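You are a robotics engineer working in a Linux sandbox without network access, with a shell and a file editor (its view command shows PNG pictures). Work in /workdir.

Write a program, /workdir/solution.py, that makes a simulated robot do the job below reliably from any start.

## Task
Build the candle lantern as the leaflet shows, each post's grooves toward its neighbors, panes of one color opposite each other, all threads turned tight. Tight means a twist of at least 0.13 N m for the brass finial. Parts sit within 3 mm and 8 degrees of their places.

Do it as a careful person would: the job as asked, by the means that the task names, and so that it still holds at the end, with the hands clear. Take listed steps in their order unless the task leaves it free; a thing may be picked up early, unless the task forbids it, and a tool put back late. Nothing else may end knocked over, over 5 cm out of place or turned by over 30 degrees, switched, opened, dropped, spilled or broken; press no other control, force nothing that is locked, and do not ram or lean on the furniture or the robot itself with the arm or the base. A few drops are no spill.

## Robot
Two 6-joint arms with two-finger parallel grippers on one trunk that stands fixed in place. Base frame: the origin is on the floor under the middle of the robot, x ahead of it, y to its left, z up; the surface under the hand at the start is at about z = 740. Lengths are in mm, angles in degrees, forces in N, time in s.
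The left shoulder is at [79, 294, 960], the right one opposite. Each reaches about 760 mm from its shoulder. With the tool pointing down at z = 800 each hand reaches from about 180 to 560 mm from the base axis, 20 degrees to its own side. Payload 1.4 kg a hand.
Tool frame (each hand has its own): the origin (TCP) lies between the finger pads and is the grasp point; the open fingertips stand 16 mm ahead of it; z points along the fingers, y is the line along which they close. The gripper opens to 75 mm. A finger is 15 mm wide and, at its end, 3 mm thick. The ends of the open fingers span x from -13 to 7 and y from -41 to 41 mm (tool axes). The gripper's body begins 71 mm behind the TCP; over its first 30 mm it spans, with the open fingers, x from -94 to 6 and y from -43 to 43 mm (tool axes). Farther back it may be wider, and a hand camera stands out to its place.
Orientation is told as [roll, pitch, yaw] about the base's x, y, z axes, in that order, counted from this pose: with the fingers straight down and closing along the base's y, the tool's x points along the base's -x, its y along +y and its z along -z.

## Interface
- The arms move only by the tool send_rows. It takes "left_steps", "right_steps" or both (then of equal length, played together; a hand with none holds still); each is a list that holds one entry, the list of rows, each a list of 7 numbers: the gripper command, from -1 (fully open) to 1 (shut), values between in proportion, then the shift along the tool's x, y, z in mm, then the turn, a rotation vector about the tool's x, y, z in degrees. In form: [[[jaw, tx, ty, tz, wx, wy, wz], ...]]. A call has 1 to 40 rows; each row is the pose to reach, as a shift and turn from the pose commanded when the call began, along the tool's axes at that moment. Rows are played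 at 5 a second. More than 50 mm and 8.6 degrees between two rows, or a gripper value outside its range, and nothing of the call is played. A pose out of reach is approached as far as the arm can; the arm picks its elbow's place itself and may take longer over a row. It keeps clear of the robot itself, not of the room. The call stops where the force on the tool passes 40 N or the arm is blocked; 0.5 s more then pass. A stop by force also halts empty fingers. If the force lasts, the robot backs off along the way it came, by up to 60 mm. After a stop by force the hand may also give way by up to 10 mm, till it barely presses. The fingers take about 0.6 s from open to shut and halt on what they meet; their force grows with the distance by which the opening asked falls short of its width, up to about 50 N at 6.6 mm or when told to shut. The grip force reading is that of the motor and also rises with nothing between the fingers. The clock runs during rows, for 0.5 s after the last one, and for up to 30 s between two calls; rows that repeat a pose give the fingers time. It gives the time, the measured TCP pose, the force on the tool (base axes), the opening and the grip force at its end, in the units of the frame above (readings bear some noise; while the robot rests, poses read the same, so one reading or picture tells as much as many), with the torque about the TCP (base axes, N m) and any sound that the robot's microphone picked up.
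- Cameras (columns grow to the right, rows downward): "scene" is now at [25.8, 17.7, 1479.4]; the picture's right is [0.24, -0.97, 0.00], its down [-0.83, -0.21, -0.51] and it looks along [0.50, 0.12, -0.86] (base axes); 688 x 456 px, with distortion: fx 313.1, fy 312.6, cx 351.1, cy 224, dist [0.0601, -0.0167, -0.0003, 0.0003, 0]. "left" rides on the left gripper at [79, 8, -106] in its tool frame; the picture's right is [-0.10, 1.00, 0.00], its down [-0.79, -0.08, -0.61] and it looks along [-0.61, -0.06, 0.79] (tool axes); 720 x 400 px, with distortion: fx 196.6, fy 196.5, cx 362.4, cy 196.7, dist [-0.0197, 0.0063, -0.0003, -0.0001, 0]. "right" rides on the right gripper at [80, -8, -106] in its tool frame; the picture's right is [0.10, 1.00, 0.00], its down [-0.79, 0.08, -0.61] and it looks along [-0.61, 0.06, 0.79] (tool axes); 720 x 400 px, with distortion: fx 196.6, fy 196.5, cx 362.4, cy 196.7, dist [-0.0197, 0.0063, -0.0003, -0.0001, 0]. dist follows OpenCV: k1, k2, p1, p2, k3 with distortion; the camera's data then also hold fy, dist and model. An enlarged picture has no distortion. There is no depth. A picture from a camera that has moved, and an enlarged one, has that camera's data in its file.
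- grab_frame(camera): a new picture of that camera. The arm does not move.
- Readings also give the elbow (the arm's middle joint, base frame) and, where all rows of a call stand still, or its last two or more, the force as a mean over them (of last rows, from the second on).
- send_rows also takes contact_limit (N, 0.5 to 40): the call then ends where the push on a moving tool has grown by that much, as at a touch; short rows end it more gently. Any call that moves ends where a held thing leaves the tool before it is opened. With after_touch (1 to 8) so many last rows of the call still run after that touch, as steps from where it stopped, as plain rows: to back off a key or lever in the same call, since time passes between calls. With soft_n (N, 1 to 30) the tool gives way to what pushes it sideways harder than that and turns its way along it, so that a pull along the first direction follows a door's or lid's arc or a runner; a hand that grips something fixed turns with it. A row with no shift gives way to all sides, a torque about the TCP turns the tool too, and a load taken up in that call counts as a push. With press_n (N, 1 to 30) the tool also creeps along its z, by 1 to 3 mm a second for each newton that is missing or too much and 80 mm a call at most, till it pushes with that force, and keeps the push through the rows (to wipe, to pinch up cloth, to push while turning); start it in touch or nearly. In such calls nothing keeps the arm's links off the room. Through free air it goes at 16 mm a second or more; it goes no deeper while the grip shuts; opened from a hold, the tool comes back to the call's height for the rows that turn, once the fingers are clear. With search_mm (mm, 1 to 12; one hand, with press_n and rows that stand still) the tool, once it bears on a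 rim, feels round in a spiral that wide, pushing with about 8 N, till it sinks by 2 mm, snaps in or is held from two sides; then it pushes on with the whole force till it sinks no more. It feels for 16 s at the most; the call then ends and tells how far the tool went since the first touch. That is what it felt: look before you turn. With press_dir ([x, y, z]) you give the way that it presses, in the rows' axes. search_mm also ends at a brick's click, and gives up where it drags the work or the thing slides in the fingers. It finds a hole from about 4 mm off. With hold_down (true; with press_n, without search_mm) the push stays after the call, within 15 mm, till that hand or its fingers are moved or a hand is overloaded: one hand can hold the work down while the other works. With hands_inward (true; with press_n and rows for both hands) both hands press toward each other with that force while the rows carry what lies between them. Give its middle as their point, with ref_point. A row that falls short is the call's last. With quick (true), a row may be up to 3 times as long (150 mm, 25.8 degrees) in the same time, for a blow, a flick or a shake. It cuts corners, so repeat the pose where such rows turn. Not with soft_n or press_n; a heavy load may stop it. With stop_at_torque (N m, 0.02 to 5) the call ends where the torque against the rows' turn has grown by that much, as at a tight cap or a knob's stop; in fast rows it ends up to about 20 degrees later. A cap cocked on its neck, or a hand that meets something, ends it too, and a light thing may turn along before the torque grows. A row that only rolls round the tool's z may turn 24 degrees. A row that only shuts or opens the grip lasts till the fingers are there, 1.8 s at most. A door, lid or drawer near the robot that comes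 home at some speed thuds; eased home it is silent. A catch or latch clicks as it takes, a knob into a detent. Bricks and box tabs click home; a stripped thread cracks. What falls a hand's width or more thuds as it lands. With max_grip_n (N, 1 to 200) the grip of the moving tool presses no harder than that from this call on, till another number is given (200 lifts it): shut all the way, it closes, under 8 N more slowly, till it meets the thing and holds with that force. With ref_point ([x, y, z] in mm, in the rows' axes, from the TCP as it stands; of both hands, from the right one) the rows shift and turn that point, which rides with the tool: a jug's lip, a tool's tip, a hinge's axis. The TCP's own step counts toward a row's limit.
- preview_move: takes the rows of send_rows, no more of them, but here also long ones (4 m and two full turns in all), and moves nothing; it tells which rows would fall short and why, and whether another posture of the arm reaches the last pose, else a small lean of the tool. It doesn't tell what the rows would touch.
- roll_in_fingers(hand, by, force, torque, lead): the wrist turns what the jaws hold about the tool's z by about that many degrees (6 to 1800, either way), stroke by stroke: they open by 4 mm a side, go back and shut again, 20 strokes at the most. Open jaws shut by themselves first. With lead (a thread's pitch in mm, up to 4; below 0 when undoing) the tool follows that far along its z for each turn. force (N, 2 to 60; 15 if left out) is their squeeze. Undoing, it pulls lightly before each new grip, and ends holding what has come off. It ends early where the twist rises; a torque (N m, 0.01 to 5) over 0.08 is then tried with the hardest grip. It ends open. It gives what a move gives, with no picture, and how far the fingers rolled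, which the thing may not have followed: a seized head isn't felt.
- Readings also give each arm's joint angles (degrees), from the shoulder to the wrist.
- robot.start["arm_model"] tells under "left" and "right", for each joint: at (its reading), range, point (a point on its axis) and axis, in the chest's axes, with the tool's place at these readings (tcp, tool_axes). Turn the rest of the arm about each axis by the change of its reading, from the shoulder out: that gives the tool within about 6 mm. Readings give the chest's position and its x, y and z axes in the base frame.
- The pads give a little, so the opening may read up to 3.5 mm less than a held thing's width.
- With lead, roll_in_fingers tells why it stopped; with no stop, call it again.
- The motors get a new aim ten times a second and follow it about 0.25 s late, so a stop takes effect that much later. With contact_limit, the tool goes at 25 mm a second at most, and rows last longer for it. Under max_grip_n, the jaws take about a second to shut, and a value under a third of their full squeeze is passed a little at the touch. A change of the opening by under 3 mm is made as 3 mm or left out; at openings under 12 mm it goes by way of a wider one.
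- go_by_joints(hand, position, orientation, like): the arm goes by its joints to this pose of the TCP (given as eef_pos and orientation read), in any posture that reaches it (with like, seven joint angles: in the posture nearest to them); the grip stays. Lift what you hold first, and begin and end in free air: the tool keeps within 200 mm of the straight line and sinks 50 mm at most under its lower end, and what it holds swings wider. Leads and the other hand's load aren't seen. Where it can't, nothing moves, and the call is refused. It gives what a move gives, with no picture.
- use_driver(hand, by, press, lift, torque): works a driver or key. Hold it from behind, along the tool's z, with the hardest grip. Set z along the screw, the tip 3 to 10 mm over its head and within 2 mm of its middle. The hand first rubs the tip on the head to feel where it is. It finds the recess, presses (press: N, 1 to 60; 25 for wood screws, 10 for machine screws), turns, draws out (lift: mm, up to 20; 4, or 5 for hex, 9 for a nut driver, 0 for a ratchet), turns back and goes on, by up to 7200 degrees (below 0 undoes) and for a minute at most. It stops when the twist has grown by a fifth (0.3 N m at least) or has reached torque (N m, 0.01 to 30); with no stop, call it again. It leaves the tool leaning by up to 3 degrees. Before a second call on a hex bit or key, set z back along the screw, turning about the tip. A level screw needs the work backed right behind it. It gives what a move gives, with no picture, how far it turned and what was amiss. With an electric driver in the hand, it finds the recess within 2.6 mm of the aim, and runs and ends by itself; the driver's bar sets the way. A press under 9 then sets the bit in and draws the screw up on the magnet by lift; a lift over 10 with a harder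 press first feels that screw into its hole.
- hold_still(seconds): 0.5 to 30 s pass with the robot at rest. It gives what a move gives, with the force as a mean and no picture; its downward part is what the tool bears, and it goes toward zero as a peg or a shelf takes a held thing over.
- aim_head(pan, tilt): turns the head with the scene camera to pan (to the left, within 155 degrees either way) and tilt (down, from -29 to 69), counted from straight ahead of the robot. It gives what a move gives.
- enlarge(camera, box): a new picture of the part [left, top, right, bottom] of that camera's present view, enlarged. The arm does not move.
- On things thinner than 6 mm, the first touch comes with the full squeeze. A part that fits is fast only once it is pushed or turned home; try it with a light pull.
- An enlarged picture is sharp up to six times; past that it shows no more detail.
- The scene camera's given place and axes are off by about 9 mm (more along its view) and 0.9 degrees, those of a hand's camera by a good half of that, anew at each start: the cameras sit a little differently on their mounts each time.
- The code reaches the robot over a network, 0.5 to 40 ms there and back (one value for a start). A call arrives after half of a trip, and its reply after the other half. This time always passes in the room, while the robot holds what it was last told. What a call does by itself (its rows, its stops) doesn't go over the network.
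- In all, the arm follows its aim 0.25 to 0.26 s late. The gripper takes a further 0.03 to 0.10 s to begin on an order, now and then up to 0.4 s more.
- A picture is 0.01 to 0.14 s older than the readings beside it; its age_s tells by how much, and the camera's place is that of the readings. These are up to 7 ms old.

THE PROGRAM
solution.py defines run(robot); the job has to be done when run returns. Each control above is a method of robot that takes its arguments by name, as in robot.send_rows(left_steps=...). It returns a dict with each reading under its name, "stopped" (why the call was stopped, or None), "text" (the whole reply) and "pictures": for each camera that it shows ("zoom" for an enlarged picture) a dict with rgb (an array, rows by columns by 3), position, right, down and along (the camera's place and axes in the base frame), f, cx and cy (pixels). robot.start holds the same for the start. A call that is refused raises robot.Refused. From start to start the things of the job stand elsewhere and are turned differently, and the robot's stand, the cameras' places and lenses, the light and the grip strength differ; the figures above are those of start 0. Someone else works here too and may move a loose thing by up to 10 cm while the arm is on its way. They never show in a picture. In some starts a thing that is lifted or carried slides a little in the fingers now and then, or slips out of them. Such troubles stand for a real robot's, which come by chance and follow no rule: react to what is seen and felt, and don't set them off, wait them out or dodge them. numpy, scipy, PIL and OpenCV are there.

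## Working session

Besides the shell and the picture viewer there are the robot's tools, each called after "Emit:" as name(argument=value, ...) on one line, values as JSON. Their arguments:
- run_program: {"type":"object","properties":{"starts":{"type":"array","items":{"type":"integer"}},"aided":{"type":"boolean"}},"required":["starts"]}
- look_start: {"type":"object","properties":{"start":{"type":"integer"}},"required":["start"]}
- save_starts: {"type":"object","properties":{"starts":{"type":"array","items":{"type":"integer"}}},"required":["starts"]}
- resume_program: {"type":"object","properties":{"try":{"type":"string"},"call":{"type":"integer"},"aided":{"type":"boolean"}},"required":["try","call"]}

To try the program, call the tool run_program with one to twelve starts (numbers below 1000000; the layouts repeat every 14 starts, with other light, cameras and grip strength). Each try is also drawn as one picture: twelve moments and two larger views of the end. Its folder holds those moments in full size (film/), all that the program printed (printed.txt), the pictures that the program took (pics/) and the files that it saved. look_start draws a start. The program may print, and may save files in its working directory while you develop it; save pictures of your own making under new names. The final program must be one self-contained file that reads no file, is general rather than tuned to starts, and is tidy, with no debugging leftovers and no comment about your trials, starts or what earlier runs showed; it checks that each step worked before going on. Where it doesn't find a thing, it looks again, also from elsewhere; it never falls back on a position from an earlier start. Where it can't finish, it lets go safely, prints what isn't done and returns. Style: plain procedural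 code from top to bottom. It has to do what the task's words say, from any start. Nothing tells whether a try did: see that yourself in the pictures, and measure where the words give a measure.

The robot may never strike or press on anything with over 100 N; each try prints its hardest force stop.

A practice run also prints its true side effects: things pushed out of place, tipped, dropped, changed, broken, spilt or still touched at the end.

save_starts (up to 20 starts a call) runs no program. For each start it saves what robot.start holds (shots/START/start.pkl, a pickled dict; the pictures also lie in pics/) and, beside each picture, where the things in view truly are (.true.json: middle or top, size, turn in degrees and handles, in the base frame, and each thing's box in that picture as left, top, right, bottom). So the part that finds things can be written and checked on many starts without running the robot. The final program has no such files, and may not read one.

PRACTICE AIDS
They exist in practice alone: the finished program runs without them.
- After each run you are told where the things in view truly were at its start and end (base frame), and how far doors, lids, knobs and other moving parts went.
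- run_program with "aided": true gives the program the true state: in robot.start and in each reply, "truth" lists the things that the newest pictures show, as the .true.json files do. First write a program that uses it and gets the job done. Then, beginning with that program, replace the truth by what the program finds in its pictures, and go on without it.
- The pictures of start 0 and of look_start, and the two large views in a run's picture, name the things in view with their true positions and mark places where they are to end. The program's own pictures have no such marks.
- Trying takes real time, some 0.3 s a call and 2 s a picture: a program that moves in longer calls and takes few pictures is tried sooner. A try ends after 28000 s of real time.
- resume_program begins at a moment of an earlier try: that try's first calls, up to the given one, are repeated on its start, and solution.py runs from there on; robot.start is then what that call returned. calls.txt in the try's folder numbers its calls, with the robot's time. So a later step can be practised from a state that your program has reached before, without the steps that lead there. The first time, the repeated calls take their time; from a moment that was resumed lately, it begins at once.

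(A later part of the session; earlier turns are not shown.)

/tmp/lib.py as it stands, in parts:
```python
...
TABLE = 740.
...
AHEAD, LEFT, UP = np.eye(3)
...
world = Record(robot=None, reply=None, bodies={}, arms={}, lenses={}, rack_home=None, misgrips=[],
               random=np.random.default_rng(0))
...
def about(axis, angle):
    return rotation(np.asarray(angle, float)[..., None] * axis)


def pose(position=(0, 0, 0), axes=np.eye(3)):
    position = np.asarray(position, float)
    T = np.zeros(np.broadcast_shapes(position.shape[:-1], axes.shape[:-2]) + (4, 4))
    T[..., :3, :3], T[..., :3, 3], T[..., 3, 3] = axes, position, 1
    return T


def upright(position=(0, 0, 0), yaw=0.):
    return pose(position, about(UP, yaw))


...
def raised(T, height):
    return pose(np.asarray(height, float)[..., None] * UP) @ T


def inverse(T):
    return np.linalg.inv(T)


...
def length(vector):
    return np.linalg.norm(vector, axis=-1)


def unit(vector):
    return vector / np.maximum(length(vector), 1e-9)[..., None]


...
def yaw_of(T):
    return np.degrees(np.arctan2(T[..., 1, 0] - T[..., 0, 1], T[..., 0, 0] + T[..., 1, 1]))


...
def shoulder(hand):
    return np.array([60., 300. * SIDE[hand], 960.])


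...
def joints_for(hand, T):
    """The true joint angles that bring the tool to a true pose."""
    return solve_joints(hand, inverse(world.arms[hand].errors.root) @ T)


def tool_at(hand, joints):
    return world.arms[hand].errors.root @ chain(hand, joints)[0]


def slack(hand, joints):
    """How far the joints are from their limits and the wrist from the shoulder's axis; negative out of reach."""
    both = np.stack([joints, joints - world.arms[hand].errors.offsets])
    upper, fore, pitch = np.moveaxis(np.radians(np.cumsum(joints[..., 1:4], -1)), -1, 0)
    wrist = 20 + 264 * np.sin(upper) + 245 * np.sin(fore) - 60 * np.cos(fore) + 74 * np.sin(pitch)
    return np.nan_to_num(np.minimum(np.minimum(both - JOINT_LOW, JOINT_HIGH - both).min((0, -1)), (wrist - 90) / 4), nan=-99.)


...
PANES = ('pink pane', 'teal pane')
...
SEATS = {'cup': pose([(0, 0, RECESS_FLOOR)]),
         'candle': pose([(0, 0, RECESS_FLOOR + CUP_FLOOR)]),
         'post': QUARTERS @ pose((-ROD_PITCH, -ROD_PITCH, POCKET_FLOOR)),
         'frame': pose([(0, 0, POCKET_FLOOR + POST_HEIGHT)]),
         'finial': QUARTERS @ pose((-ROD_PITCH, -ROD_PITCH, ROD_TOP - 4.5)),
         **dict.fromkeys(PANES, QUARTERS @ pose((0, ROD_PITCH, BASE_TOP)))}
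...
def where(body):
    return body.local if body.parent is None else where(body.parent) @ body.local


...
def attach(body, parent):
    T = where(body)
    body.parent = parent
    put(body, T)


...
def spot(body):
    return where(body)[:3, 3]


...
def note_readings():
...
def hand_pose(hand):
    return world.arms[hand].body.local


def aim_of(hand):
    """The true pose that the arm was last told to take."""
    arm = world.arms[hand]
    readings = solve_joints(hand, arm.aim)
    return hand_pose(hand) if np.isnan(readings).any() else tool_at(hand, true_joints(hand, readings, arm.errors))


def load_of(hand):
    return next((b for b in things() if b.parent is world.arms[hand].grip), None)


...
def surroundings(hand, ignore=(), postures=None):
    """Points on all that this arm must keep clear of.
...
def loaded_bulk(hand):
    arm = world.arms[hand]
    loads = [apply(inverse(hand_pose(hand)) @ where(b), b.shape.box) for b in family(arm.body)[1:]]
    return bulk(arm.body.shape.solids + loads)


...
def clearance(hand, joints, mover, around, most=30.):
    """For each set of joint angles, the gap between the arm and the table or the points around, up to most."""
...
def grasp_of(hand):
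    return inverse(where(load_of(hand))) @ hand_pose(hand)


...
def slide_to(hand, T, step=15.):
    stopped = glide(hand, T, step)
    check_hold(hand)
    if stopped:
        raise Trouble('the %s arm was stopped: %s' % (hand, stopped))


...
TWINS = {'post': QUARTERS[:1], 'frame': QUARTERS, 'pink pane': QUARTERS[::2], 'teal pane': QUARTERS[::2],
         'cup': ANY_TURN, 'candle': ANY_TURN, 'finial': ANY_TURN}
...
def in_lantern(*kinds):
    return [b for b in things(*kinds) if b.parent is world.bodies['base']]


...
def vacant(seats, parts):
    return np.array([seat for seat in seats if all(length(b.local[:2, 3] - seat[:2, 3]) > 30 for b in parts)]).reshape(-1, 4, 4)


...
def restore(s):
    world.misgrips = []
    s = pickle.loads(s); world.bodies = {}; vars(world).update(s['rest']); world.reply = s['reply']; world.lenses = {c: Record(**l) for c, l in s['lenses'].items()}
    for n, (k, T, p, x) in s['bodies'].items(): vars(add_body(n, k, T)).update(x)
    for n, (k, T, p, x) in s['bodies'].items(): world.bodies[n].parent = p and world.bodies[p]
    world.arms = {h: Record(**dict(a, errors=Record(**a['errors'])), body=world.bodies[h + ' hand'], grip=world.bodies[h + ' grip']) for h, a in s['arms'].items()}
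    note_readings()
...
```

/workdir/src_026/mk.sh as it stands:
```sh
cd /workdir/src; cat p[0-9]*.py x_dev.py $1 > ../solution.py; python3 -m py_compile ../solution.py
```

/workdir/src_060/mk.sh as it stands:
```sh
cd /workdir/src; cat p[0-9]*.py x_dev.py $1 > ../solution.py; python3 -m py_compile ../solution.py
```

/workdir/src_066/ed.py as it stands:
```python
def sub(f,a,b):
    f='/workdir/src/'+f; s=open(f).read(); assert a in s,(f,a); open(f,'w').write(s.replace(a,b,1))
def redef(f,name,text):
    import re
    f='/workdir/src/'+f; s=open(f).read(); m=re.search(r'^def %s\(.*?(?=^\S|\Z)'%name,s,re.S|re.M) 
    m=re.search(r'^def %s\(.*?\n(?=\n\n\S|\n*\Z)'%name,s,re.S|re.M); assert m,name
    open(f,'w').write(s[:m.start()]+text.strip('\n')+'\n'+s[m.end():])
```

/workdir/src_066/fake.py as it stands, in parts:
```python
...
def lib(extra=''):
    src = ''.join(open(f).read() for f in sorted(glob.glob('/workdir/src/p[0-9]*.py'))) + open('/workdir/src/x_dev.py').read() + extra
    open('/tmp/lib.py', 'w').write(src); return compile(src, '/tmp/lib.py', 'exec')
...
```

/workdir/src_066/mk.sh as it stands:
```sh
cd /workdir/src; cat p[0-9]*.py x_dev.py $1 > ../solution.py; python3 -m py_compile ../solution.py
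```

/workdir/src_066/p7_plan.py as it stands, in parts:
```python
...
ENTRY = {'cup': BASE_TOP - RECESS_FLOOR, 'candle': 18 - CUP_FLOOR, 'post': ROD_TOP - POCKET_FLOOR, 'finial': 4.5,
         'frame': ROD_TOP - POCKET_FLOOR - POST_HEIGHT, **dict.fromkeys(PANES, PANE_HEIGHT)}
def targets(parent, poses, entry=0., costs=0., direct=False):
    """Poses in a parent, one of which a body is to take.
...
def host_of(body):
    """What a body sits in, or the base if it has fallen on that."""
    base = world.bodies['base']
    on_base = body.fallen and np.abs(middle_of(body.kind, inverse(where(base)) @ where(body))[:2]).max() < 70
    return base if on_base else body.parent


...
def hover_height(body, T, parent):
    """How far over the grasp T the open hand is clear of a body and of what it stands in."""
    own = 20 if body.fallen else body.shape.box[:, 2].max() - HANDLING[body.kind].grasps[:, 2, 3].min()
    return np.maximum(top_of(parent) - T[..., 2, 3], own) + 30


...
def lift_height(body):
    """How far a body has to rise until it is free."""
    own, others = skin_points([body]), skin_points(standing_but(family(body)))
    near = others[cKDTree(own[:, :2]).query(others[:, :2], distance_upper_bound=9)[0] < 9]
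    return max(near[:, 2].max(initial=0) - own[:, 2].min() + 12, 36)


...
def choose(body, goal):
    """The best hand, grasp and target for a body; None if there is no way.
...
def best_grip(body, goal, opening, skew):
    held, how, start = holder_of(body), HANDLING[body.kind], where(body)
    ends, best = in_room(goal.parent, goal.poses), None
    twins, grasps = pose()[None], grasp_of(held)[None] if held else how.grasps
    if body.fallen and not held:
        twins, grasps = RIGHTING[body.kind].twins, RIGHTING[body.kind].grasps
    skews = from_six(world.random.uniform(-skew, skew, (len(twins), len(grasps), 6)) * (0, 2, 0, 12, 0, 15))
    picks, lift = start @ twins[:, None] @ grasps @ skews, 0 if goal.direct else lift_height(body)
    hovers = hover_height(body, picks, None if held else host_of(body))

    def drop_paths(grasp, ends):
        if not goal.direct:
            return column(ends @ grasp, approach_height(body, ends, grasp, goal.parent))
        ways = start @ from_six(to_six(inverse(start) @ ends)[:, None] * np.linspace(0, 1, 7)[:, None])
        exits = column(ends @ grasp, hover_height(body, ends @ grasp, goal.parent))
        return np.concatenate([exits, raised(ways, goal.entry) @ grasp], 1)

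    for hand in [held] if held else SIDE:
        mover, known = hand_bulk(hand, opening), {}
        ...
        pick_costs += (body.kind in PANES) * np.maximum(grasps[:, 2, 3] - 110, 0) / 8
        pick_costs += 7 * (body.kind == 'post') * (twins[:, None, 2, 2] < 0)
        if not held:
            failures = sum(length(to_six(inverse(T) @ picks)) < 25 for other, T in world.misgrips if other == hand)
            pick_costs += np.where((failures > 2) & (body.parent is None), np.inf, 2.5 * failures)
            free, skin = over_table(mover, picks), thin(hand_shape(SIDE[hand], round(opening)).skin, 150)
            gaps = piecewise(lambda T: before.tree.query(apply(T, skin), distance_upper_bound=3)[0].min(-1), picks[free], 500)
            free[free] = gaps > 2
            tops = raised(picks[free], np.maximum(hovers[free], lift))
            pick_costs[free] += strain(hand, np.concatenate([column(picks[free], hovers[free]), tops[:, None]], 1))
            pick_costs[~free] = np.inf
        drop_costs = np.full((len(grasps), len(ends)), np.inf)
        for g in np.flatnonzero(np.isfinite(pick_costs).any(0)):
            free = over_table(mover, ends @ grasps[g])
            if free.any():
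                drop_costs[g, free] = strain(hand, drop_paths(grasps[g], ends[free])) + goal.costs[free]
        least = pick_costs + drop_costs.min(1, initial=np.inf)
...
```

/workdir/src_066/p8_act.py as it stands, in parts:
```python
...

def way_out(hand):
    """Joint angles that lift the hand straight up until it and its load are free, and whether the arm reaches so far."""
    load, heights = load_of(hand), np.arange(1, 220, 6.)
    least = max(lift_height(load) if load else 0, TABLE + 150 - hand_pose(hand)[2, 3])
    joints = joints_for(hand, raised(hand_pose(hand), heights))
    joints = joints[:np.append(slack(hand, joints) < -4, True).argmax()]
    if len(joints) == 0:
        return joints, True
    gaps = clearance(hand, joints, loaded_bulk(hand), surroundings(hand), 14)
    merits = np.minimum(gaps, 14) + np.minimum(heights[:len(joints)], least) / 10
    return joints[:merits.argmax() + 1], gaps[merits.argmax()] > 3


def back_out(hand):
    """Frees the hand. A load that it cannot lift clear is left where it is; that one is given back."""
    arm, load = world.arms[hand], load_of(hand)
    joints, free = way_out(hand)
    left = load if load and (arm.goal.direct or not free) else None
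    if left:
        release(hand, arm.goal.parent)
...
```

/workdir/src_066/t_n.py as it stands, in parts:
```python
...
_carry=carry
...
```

```bash
cd /workdir/runs; for d in 060_* 061_* 067_*; do s=${d##*start}; grep -hE "carry [a-z]+ ?[0-9]? (left|right) tilt" $d/trace.txt | sed 's/  */ /g' | awk -v s=$s '{for(i=1;i<=NF;i++) if($i=="cost" && $(i+1)>2.2) {printf "L%d s%d:", s%14, s; for(j=4;j<=i+1;j++) printf " %s",$j; print ""}}'; done | sort | head -70; grep -E "carry (rack|pane)" 067_start171/trace.txt | sed 's/  */ /g' | cut -c1-120
```

```text
L0 s140: cup left tilt 25 cost 2.5
L0 s140: finial 1 left tilt 30 cost 2.3
L0 s140: finial 2 right tilt 30 cost 2.3
L0 s140: finial 3 right tilt 35 cost 2.6
L0 s140: frame right tilt 10 cost 5.0
L0 s140: post 2 right tilt 35 cost 4.0
L1 s141: cup left tilt 25 cost 2.3
L1 s141: finial 0 right tilt 35 cost 2.5
L1 s141: frame right tilt 10 cost 5.7
L1 s141: post 0 left tilt 30 cost 4.1
L10 s136: cup left tilt 30 cost 2.7
L10 s136: finial 3 right tilt 25 cost 2.3
L10 s136: frame right tilt 10 cost 5.2
L10 s136: post 1 left tilt 55 cost 4.5
L10 s150: cup left tilt 25 cost 3.7
L10 s150: cup left tilt 30 cost 2.7
L10 s150: frame right tilt 10 cost 5.1
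L10 s150: pane 3 left tilt 60 cost 3.0
L10 s150: pane 3 left tilt 60 cost 3.1
L10 s150: pane 3 left tilt 60 cost 3.1
L10 s150: pane 3 left tilt 60 cost 3.1
L10 s150: pane 3 left tilt 60 cost 3.1
L10 s150: pane 3 left tilt 60 cost 3.1
L10 s150: pane 3 left tilt 60 cost 3.1
L10 s150: pane 3 left tilt 60 cost 3.1
L10 s150: pane 3 left tilt 60 cost 3.1
L10 s150: pane 3 left tilt 60 cost 3.1
L10 s150: post 1 left tilt 55 cost 4.5
L11 s137: cup left tilt 25 cost 2.6
L11 s137: finial 1 left tilt 15 cost 4.0
L11 s137: pane 3 left tilt 40 cost 2.7
L11 s137: post 0 right tilt 35 cost 4.0
L11 s151: cup left tilt 25 cost 2.6
L11 s151: finial 0 right tilt 20 cost 2.3
L11 s151: finial 1 right tilt 15 cost 4.0
L11 s151: pane 3 left tilt 40 cost 2.5
L11 s151: post 2 left tilt 80 cost 4.1
L11 s151: post 2 right tilt 100 cost 7.3
L11 s151: post 2 right tilt 60 cost 9.6
L12 s138: cup left tilt 25 cost 2.6
L12 s138: finial 0 right tilt 105 cost 7.2
L12 s138: finial 0 right tilt 15 cost 3.9
L12 s138: finial 0 right tilt 65 cost 2.3
L12 s138: finial 3 right tilt 50 cost 3.8
L12 s138: post 2 right tilt 25 cost 3.8
L12 s152: cup left tilt 25 cost 2.6
L12 s152: finial 1 right tilt 15 cost 3.9
L12 s152: finial 3 right tilt 50 cost 4.0
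L12 s152: post 2 right tilt 25 cost 3.8
L12 s152: post 2 right tilt 25 cost 3.8
L12 s152: post 2 right tilt 25 cost 3.8
L13 s139: cup left tilt 25 cost 2.4
L13 s139: finial 0 right tilt 25 cost 2.3
L13 s139: finial 1 left tilt 15 cost 3.6
L13 s139: finial 3 right tilt 25 cost 2.4
L13 s139: post 2 right tilt 35 cost 4.1
L2 s142: candle left tilt 40 cost 3.4
L2 s142: cup right tilt 25 cost 2.3
L2 s142: finial 1 left tilt 15 cost 4.1
L2 s142: finial 3 right tilt 30 cost 2.5
L2 s142: pane 2 left tilt 40 cost 2.3
L2 s142: post 2 right tilt 35 cost 4.0
L3 s143: candle right tilt 140 cost 7.4
L3 s143: cup left tilt 25 cost 2.5
L3 s143: finial 0 left tilt 15 cost 4.0
L3 s143: finial 1 right tilt 40 cost 2.3
L3 s143: finial 3 right tilt 35 cost 2.6
L3 s143: frame right tilt 10 cost 4.0
L3 s143: pane 1 left tilt 30 cost 3.6
L3 s143: pane 2 left tilt 25 cost 3.7
 469 557s carry pane 0 left tilt 25 cost 0.5 to [-50. 0. 20. -0. -0. -90.] real 627
 530 620s carry pane 1 left tilt 35 cost 3.7 to [ 50. -0. 20. -0. -0. -90.] real 705
 592 687s carry pane 2 left tilt 30 cost 3.4 to [ -0. -50. 20. 0. 0. 180.] real 786
 633 755s carry rack left tilt 20 cost 2.7 to [ 495.8 443.1 740. -0. -0. -101.3] real 846
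 649 774s carry pane 2 left tilt 30 cost 0.6 to [ -0. -50. 20. 0. 0. 180.] real 862
 704 832s carry pane 3 left tilt 50 cost 1.4 to [ 0. 50. 20. 0. 0. 180.] real 937
 766 901s carry rack left tilt 40 cost 1.4 to [515.2 445.9 740. 0. 0. -77.6] real 1022
```

```bash
cd /workdir/src; cat fake.py | head -120; cat t_n.py; cat ed.py; cat rs.sh
```

```text
import pickle, json, glob
def lib(extra=''):
    src = ''.join(open(f).read() for f in sorted(glob.glob('/workdir/src/p[0-9]*.py'))) + open('/workdir/src/x_dev.py').read() + extra
    open('/tmp/lib.py', 'w').write(src); return compile(src, '/tmp/lib.py', 'exec')
class Fake:
    "kinematic stand-in for the robot"
    class Refused(Exception): pass
    def __init__(s, n, g):
        s.g = g; s.start = pickle.load(open(f'/workdir/shots/{n}/start.pkl', 'rb')); s.r = {k: v for k, v in s.start.items() if k != 'pictures'}
        s.start['truth'] = json.load(open(f'/workdir/shots/{n}/pics/000_scene.true.json'))['things']; s.rows = 0
    def send_rows(s, **k):
        g = s.g; np = g['np']
        for h in ('left', 'right'):
            if h + '_steps' in k:
                rows = np.array(k[h + '_steps'][0]); s.rows += len(rows); P = g['from_six'](np.vstack([np.zeros(6), rows[:, 1:]])); d = g['to_six'](g['inverse'](P[:-1]) @ P[1:])
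                m = 3 if k.get('quick') else 1
                assert g['length'](d[:, :3]).max() < 50 * m and g['length'](d[:, 3:]).max() < 8.6 * m
                T = g['world'].arms[h].aim @ P[-1]
                s.r[h + '_eef_pos'] = T[:3, 3].tolist(); s.r[h + '_orientation'] = g['Rotation'].from_matrix(T[:3, :3] @ g['FINGERS_DOWN']).as_euler('xyz', degrees=True).tolist()
                s.r[h + '_grip_width'] = (1 - rows[-1, 0]) * 37.5 if rows[-1, 0] < 1 else getattr(s, 'grip', 0); s.r['clock'] += .5 + .2 * len(rows)
        return dict(s.r, stopped=None)
import sys; sys.path.insert(0, '/workdir/dev')
from vw import sheet
import cv2, numpy as np
np.set_printoptions(precision=2, suppress=True, linewidth=170)
def load(run, start):
    d = pickle.load(open(f'/workdir/runs/{run:03d}_start{start}/log.pkl', 'rb'))
    for p in d['log']: p['rgb'] = cv2.imdecode(p['rgb'], 1)
    return d
class Rec:
    def __init__(s, d): s.start = d['start']
class Crop:
    "serves scene enlargements from logged 6x tiles"
    class Refused(Exception): pass
    def __init__(s, d, g):
        s.g = g; L = d['log']; s.T = [p for p in L if p['tag'] == 'tile']; s.r = dict(L[0]['r']); s.start = dict(d['start'], **s.r); s.full = L[0]; s.n = 0
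        s.truth = max([p['truth'] for p in L[:25]], key=len)
    def aim_head(s, **k): return s.r
    hold_still = aim_head
    def enlarge(s, camera, box):
        s.n += 1; lens = s.g['world'].lenses[camera]; u = (np.reshape(box, (2, 2)) - lens.centre) / lens.f; u = np.array([[u[i, 0], u[j, 1]] for i in (0, 1) for j in (0, 1)])
        u = u / (1 + lens.k1 * (u ** 2).sum(1, keepdims=True) * .9); lo, hi = u.min(0), u.max(0); f = min(np.array([688, 452]) / (hi - lo)); c = np.array([344, 226]) - (lo + hi) / 2 * f
        im = np.zeros((452, 688, 3), np.uint8)
        for t in [s.full] + s.T:
            k = f / t['f']; src = cv2.GaussianBlur(t['rgb'], (0, 0), .35 / k) if k < .7 else t['rgb']
            cv2.warpAffine(src, np.array([[k, 0, c[0] - k * t['cx']], [0, k, c[1] - k * t['cy']]]), (688, 452), im, borderMode=cv2.BORDER_TRANSPARENT)
        return dict(pictures=dict(zoom=dict(s.full, rgb=im, f=f, cx=c[0], cy=c[1])))
# dry run of the planning on all layouts with a kinematic robot and perfect sight
from fake import *
exec(lib()); command=_command
draw_out=lambda h,s:slide_to(h,raised(aim_of(h),40)); settle=lambda h:None; look=lambda h,s:None; face_grooves=lambda p,b:0; rest=lambda s=.5:None; resurvey=lambda s=None:None
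_sj=set_jaws
def set_jaws(h,o,rows=1,**k):
    _sj(h,o,rows,**k)
    if o==0: world.robot.grip=HANDLING[world.next.kind].width; world.robot.r[h+'_grip_width']=world.robot.grip; world.reply=world.robot.r; note_readings()
_carry=carry
def carry(body,goal,plan):
    world.next=body; g=plan.grasp; world.o+=' %s:%s%d/%.0f%s'%(body.kind[:2],plan.hand[0],np.degrees(np.arccos(-g[2,2]+1e-9*np.sign(g[2,2]))),plan.cost,'*' if goal.direct else '' if goal.parent else '^'); _carry(body,goal,plan); body.local=plan.target
_watch=watch
def watch(h,p,a,q=None,ignore=()):
    _watch(h,p,a,q,ignore); v=spot(world.bodies[h])-p.mean(0); world.o+='(%d %.1f)'%(length(v),abs(a@v)/length(v))
def regroup(s): raise SystemError
def screw_down(f):
    p=plan_strokes(f); world.o+=' %s%d'%(p.hand[0],p.angle); f.tight=True
import resource
_fp=fit_panes
def fit_panes(kind):
    n=len(in_lantern(*PANES)); pickle.dump(state(),open('/workdir/cases/L%d_%d.st'%(S,n),'wb')); return _fp(kind)
STEPS[4]=('',fit_panes,'pink pane'); STEPS[5]=('',fit_panes,'teal pane')
for S in map(int,sys.argv[1:]):
    R=Fake(S,globals()); begin(R); t=time.time(); from_truth(R.start['truth']); world.o=''
    world.table=ConvexHull(rectangle(350,600,560,50) if S!=8 else np.array([(285,-35),(700,380),(1000,0),(400,-700),(150,-500)])).equations
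    if S==8: world.table=pickle.loads(pickle.load(open('/tmp/s36.pkl','rb')))['rest']['table']
    for n in ('frame','cup','candle'):
        if n not in world.bodies: add_body(n,n,upright((420,-380,740)))
    try:
        for h in SIDE: park(h)
        world.rack_home=None; world.site=choose_site()
        for _,step,*a in STEPS: persist(step,*a)
    except SystemError as e: world.o+=' FAIL '
    print('L%d'%S,world.site[:2],'%ds'%(time.time()-t),'sim %d'%R.r['clock'],'%dMB'%(resource.getrusage(0).ru_maxrss//1024),world.o,flush=True)
def sub(f,a,b):
    f='/workdir/src/'+f; s=open(f).read(); assert a in s,(f,a); open(f,'w').write(s.replace(a,b,1))
def redef(f,name,text):
    import re
    f='/workdir/src/'+f; s=open(f).read(); m=re.search(r'^def %s\(.*?(?=^\S|\Z)'%name,s,re.S|re.M) 
    m=re.search(r'^def %s\(.*?\n(?=\n\n\S|\n*\Z)'%name,s,re.S|re.M); assert m,name
    open(f,'w').write(s[:m.start()]+text.strip('\n')+'\n'+s[m.end():])
# rs.sh run start call [exp.py] : build a solution.py that resumes from a logged state
cat > /tmp/e_resume.py <<P
def begin(robot):
    d = pickle.load(open('/workdir/runs/$(printf %03d $1)_start$2/log.pkl', 'rb')); world.robot = robot
    restore(d['states'].get($3) or [e for e in d['log'] if e['call'] == $3][0]['state']); DEV.calls = $3
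    for a in world.arms.values():
        for k, v in dict(goal=None, tries=0).items(): vars(a).setdefault(k, v)
def prepare(): pass
P
[ -n "$4" ] && cat $4 >> /tmp/e_resume.py
sh mk.sh /tmp/e_resume.py
```

```bash
cd /workdir/src; cat > /tmp/e.py <<'E'
from ed import *
sub('p7_plan.py', """    hovers = hover_height(body, picks, None if held else host_of(body))
""", """    hovers = hover_height(body, picks, None if held else host_of(body))
    straighten = pose() if body.fallen else upright(spot(body), yaw_of(start)) @ inverse(start)
""")
sub('p7_plan.py', "tops = raised(picks[free], np.maximum(hovers[free], lift))", "tops = raised(straighten @ picks[free], np.maximum(hovers[free], lift))")
redef('p8_act.py', 'way_out', '''
def way_out(hand):
    """Joint angles that lift the hand straight up until it and its load are free, and whether the arm reaches so far.

    An empty hand leans outward where that keeps it within reach.
    """
    load, T, heights = load_of(hand), hand_pose(hand), np.arange(1, 220, 6.)
    least = max(lift_height(load) if load else 0, TABLE + 150 - T[2, 3])
    leans = np.minimum(np.arange(1 if load else 20), heights[:, None] / 3)
    axes = about(unit(np.cross(T[:3, 3] - shoulder(hand), UP)), leans) @ T[:3, :3]
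    joints = joints_for(hand, raised(pose(T[:3, 3], axes), heights[:, None]))
    joints = joints[np.arange(len(heights)), (np.minimum(slack(hand, joints), 10) - leans / 4).argmax(1)]
    joints = joints[:np.append(slack(hand, joints) < -4, True).argmax()]
    if len(joints) == 0:
        return joints, True
    gaps = clearance(hand, joints, loaded_bulk(hand), surroundings(hand), 14)
    merits = np.minimum(gaps, 14) + np.minimum(heights[:len(joints)], least) / 10
    return joints[:merits.argmax() + 1], gaps[merits.argmax()] > 3
''')
E
python3 - < /tmp/e.py
cat > t_wo.py <<'E'
from fake import *
exec(lib())
for run, start, call in ((67,171,604),(67,157,592)):
    d = pickle.load(open(f'/workdir/runs/{run:03d}_start{start}/log.pkl','rb'))
    print(sorted(k for k in d['states'] if abs(k-call)<25))
    restore(d['states'][call]); h='left'
    print(load_of(h) and load_of(h).name, world.arms[h].joints)
    if load_of(h):
        attach(load_of(h), world.bodies['rack']); world.reply[h+'_grip_width']=24; note_readings()
    j, free = way_out(h); T=tool_at(h,j)
    print(free, len(j)); print(np.c_[j, T[:,2,3], slack(h,j), clearance(h,j,loaded_bulk(h),surroundings(h),14)].round(1))
    pre = max(k for k in d['states'] if k < call-8); restore(d['states'][pre]); 
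    b=world.bodies['pane 2']; base=world.bodies['base']
    sides=SEATS['teal pane']; 
    p=choose(b, targets(base, vacant(sides, in_lantern(*PANES))[:,None] @ TWINS['teal pane'], ENTRY['teal pane'])); print(pre, p and (p.hand, p.cost))
E
python3 t_wo.py
```

```text
[592, 603, 604, 606]
pane 2 [-12.   65.2  33.9  81.7 120.   90. ]
True 9
[[-12.   64.4  35.2  80.9 120.   90.  858.    7.1   8.4]
 [-12.   61.   40.5  77.4 120.2  90.1 864.   10.6   7.8]
 [-11.9  59.2  42.6  76.1 120.3  90.2 870.   11.9   7.4]
 [-11.9  59.4  40.9  77.6 120.3  90.2 876.   10.4   7.5]
 [-11.9  57.7  42.9  76.4 120.4  90.2 882.   11.6   7.3]
 [-11.9  57.9  41.1  78.  120.4  90.2 888.   10.    7.5]
 [-11.9  56.2  42.9  76.8 120.6  90.2 894.   11.2   8.5]
 [-11.8  54.7  44.5  75.8 120.7  90.3 900.   12.2  13.1]
 [-11.8  55.   42.6  77.4 120.7  90.3 906.   10.6  14. ]]
592 None
[580, 591, 592, 593, 604]
pane 2 [-11.   62.4  38.9  79.3 119.8  91.1]
True 8
[[-11.   61.7  40.   78.6 119.9  91.1 859.9   9.4   7.9]
 [-11.   60.5  40.9  78.2 119.9  91.1 865.9   9.8   8. ]
 [-11.   58.7  43.   76.9 120.   91.1 871.9  11.1   8.2]
 [-10.9  57.   44.8  75.8 120.1  91.2 877.9  12.2   8.7]
 [-10.9  57.2  43.2  77.3 120.1  91.2 883.9  10.7   9. ]
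 [-10.9  55.6  44.9  76.2 120.2  91.2 889.9  11.8   8.8]
 [-10.9  55.8  43.2  77.7 120.2  91.2 895.9  10.3  10.4]
 [-10.9  54.2  44.8  76.7 120.3  91.2 901.9  11.3  14. ]]
580 None
```

```bash
cd /workdir/src; python3 - <<'E'
s=open('t_n.py').read()
s=s.replace("draw_out=lambda h,s:slide_to(h,raised(aim_of(h),40));","draw_out=lambda h,s:(slide_to(h,upright(spot(load_of(h)),yaw_of(where(load_of(h))))@grasp_of(h),3),slide_to(h,raised(aim_of(h),40)));")
s=s.replace("_carry(body,goal,plan); body.local=plan.target","world.elbow=180; _carry(body,goal,plan); body.local=plan.target; world.o+='!E%d'%world.elbow if world.elbow<40 else ''")
s=s.replace("_watch=watch","""_play=play
def play(h,j,*a,**k):
    if load_of(h) or a or k: world.elbow=min(getattr(world,'elbow',180),np.min(j[:,2]))
    return _play(h,j,*a,**k)
_watch=watch""")
s=s.replace("world.o+='(%d %.1f)'%(length(v),abs(a@v)/length(v))","")
open('t_n.py','w').write(s)
E
nproc; (python3 t_n.py 0 1 2 3 > /tmp/n1.txt 2>&1 & python3 t_n.py 4 5 6 7 > /tmp/n2.txt 2>&1 & python3 t_n.py 8 9 10 > /tmp/n3.txt 2>&1 & python3 t_n.py 11 12 13 > /tmp/n4.txt 2>&1; wait); cat /tmp/n[1-4].txt
```

```text
2
L0 [330.   0.] 61s sim 627 164MB  fr:r10/4^ ba:l20/0^ cu:l25/3 ca:l30/1 po:r30/1 po:l35/1 po:l45/1 po:r35/4 po:r20/1* pi:l25/0 pi:l35/1 te:l30/1 te:l40/1 fr:r10/1 fi:r15/2 fi:r15/2 fi:l30/2 fi:r40/2 r210 r210 l210 l210
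L1 [310.   0.] 60s sim 635 189MB  fr:r10/4^ ba:l20/0^ cu:l25/2 ca:l30/1 po:r25/1 po:r30/1 po:l35/1 po:l40/4 po:r20/1* pi:l25/0 pi:l30/2 te:l30/3 ra:l40/2* te:l40/1 ra:l40/1* fr:r10/1 fi:r15/2 fi:r15/2 fi:l15/2 l210 r210 r210
L2 [300. -30.] 76s sim 655 189MB  fi:r15/4^ ba:l20/0^ cu:r25/2 ca:l40/5!E30 po:r25/1 po:l30/1 po:l55/2 po:r35/4 po:r20/1* pi:l25/0 pi:l30/1 te:l30/1 te:l40/2 fr:r10/1 fi:r15/2 fi:r15/2 fi:l15/2 fi:r35/2 l210 r210 r210 l210
L3 [330.  10.] 39s sim 687 189MB  fr:r10/4^ fi:l15/4^ ba:l20/0^ cu:l25/2 ca:r30/1 po:r25/1 po:l35/1 po:r55/2 po:r35/4 po:r20/1* pi:l25/1 pi:l35/3 ra:l20/3* te:l25/1 te:l40/1 ra:l40/1* fr:r10/1 fi:l15/2 fi:r15/2 fi:r35/2 fi:r40/3 l210 r210 l210 r210
L4 [300.   0.] 70s sim 653 187MB  fr:r10/4^ ba:l20/0^ cu:l25/3 ca:l30/1 po:r25/1 po:r25/1 po:l35/1 po:r30/4 po:l20/1* pi:l25/0 pi:l35/1 te:l45/2 ra:l40/2* te:l50/2 fr:r10/1 fi:l15/2 fi:r15/2 fi:l25/2 fi:r15/2 l210 r210 r210 l210
L5 [300. -30.] 81s sim 640 187MB  fr:r10/4^ ba:l20/0^ cu:l25/3 ca:l30/1 po:r25/1 po:r25/1 po:r35/1 po:l40/4 po:r20/1* pi:l25/0 pi:l30/1 te:l30/1 te:l40/1 fr:r10/1 fi:r20/2 fi:l15/2 fi:l35/2 fi:r45/3 r210 l210 l210 r210
L6 [330.   0.] 57s sim 640 187MB  fr:r10/4^ ba:l10/0^ cu:l25/2 ca:l30/1 po:r25/1 po:l35/1 po:r40/1 po:r35/4 po:r20/1* pi:l25/0 pi:l35/1 te:l30/1 te:l35/2 fr:r10/1 fi:l20/2 fi:r15/2 fi:r15/2 fi:r35/2 r210 l210 r210 l210
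L7 [330. -40.] 26s sim 598 187MB  fr:r10/5^ ba:l20/0^ cu:l25/2 ca:l30/1 po:r30/1 po:r35/1 po:r45/1 po:r40/4 po:r20/1* pi:l25/0 pi:l35/1 te:l30/1 te:l40/1 fr:r10/1 fi:r15/2 fi:r15/2 fi:l40/2 r210 r210 l210
L8 [390. -20.] 66s sim 657 169MB  fi:l15/3^ ba:l20/0^ cu:l25/2 ca:l30/1 po:r30/1 po:r35/1 po:r40/1 po:r30/4 po:r20/1* pi:l60/6!E31 ra:l55/5* pi:l40/1!E31 te:l40/1 te:l55/2 ra:l50/3* fr:r30/2 fi:l20/2 fi:r15/2 fi:r15/2 fi:r25/2 r210 l210 r150 l135
L9 [330.   0.] 64s sim 664 197MB  fr:r10/4^ ba:l20/0^ cu:l25/3 ca:l30/1!E39 po:r50/1 po:l50/1 po:r55/2 po:l60/5 po:r20/1* pi:l25/0 pi:l35/1 te:l35/1 ra:l40/2* te:l50/1 fr:r10/1 fi:r15/2 fi:r15/2 fi:r15/2 fi:r25/2 r210 r210 l210 l210
L10 [330.   0.] 63s sim 651 218MB  fr:r10/4^ ba:l20/0^ cu:l30/3 ca:l30/1 po:l50/1 po:r50/1 po:r55/2 po:l55/5 po:r20/1* pi:l25/0 pi:l35/1 te:l25/1 ra:l40/2* te:l40/1 fr:r10/1 fi:r15/2 fi:r15/2 fi:r25/2 fi:l35/2 l210 r210 l210 r210
L11 [330. -20.] 76s sim 650 163MB  fr:r10/5^ fi:r15/3^ ba:l20/0^ cu:l25/2 ca:l30/1 po:r30/1 po:r35/1 po:r40/1 po:r35/4 po:r20/1* pi:l25/0 pi:l35/1 te:l30/1 te:l40/1 fr:r10/1 fi:r15/2 fi:r15/2 fi:r15/2 fi:r25/2 r210 r210 l210 l195
L12 [300. -30.] 65s sim 651 163MB  fi:r15/4^ ba:l20/0^ cu:l25/3 ca:l30/1 po:r25/1 po:r25/1 po:l35/1 po:r25/4 po:r20/1* pi:l25/0 pi:l30/1 te:l30/1 te:l40/1 fr:l10/1 fi:r15/2 fi:r15/2 fi:l15/2 fi:r50/5!E31 l210 r210 r210 l210
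L13 [330.   0.] 74s sim 691 165MB  cu:l20/2^ fi:l15/4^ ba:r20/0^ cu:l25/2 ca:l30/2!E37 po:r25/1 po:r40/1 po:r35/4 po:r20/1* po:r40/4 po:l20/1* pi:l25/0 pi:l35/1 te:l25/1 te:l35/2 fr:r10/1 fi:r15/2 fi:r15/2 fi:l15/2 fi:r25/2 r210 r210 l210 l210
```

```bash
cd /workdir/src; sh mk.sh e_drop.py; df -h /workdir | tail -1
```

```text
/dev/vda        252G   31G   51G  38% /
```

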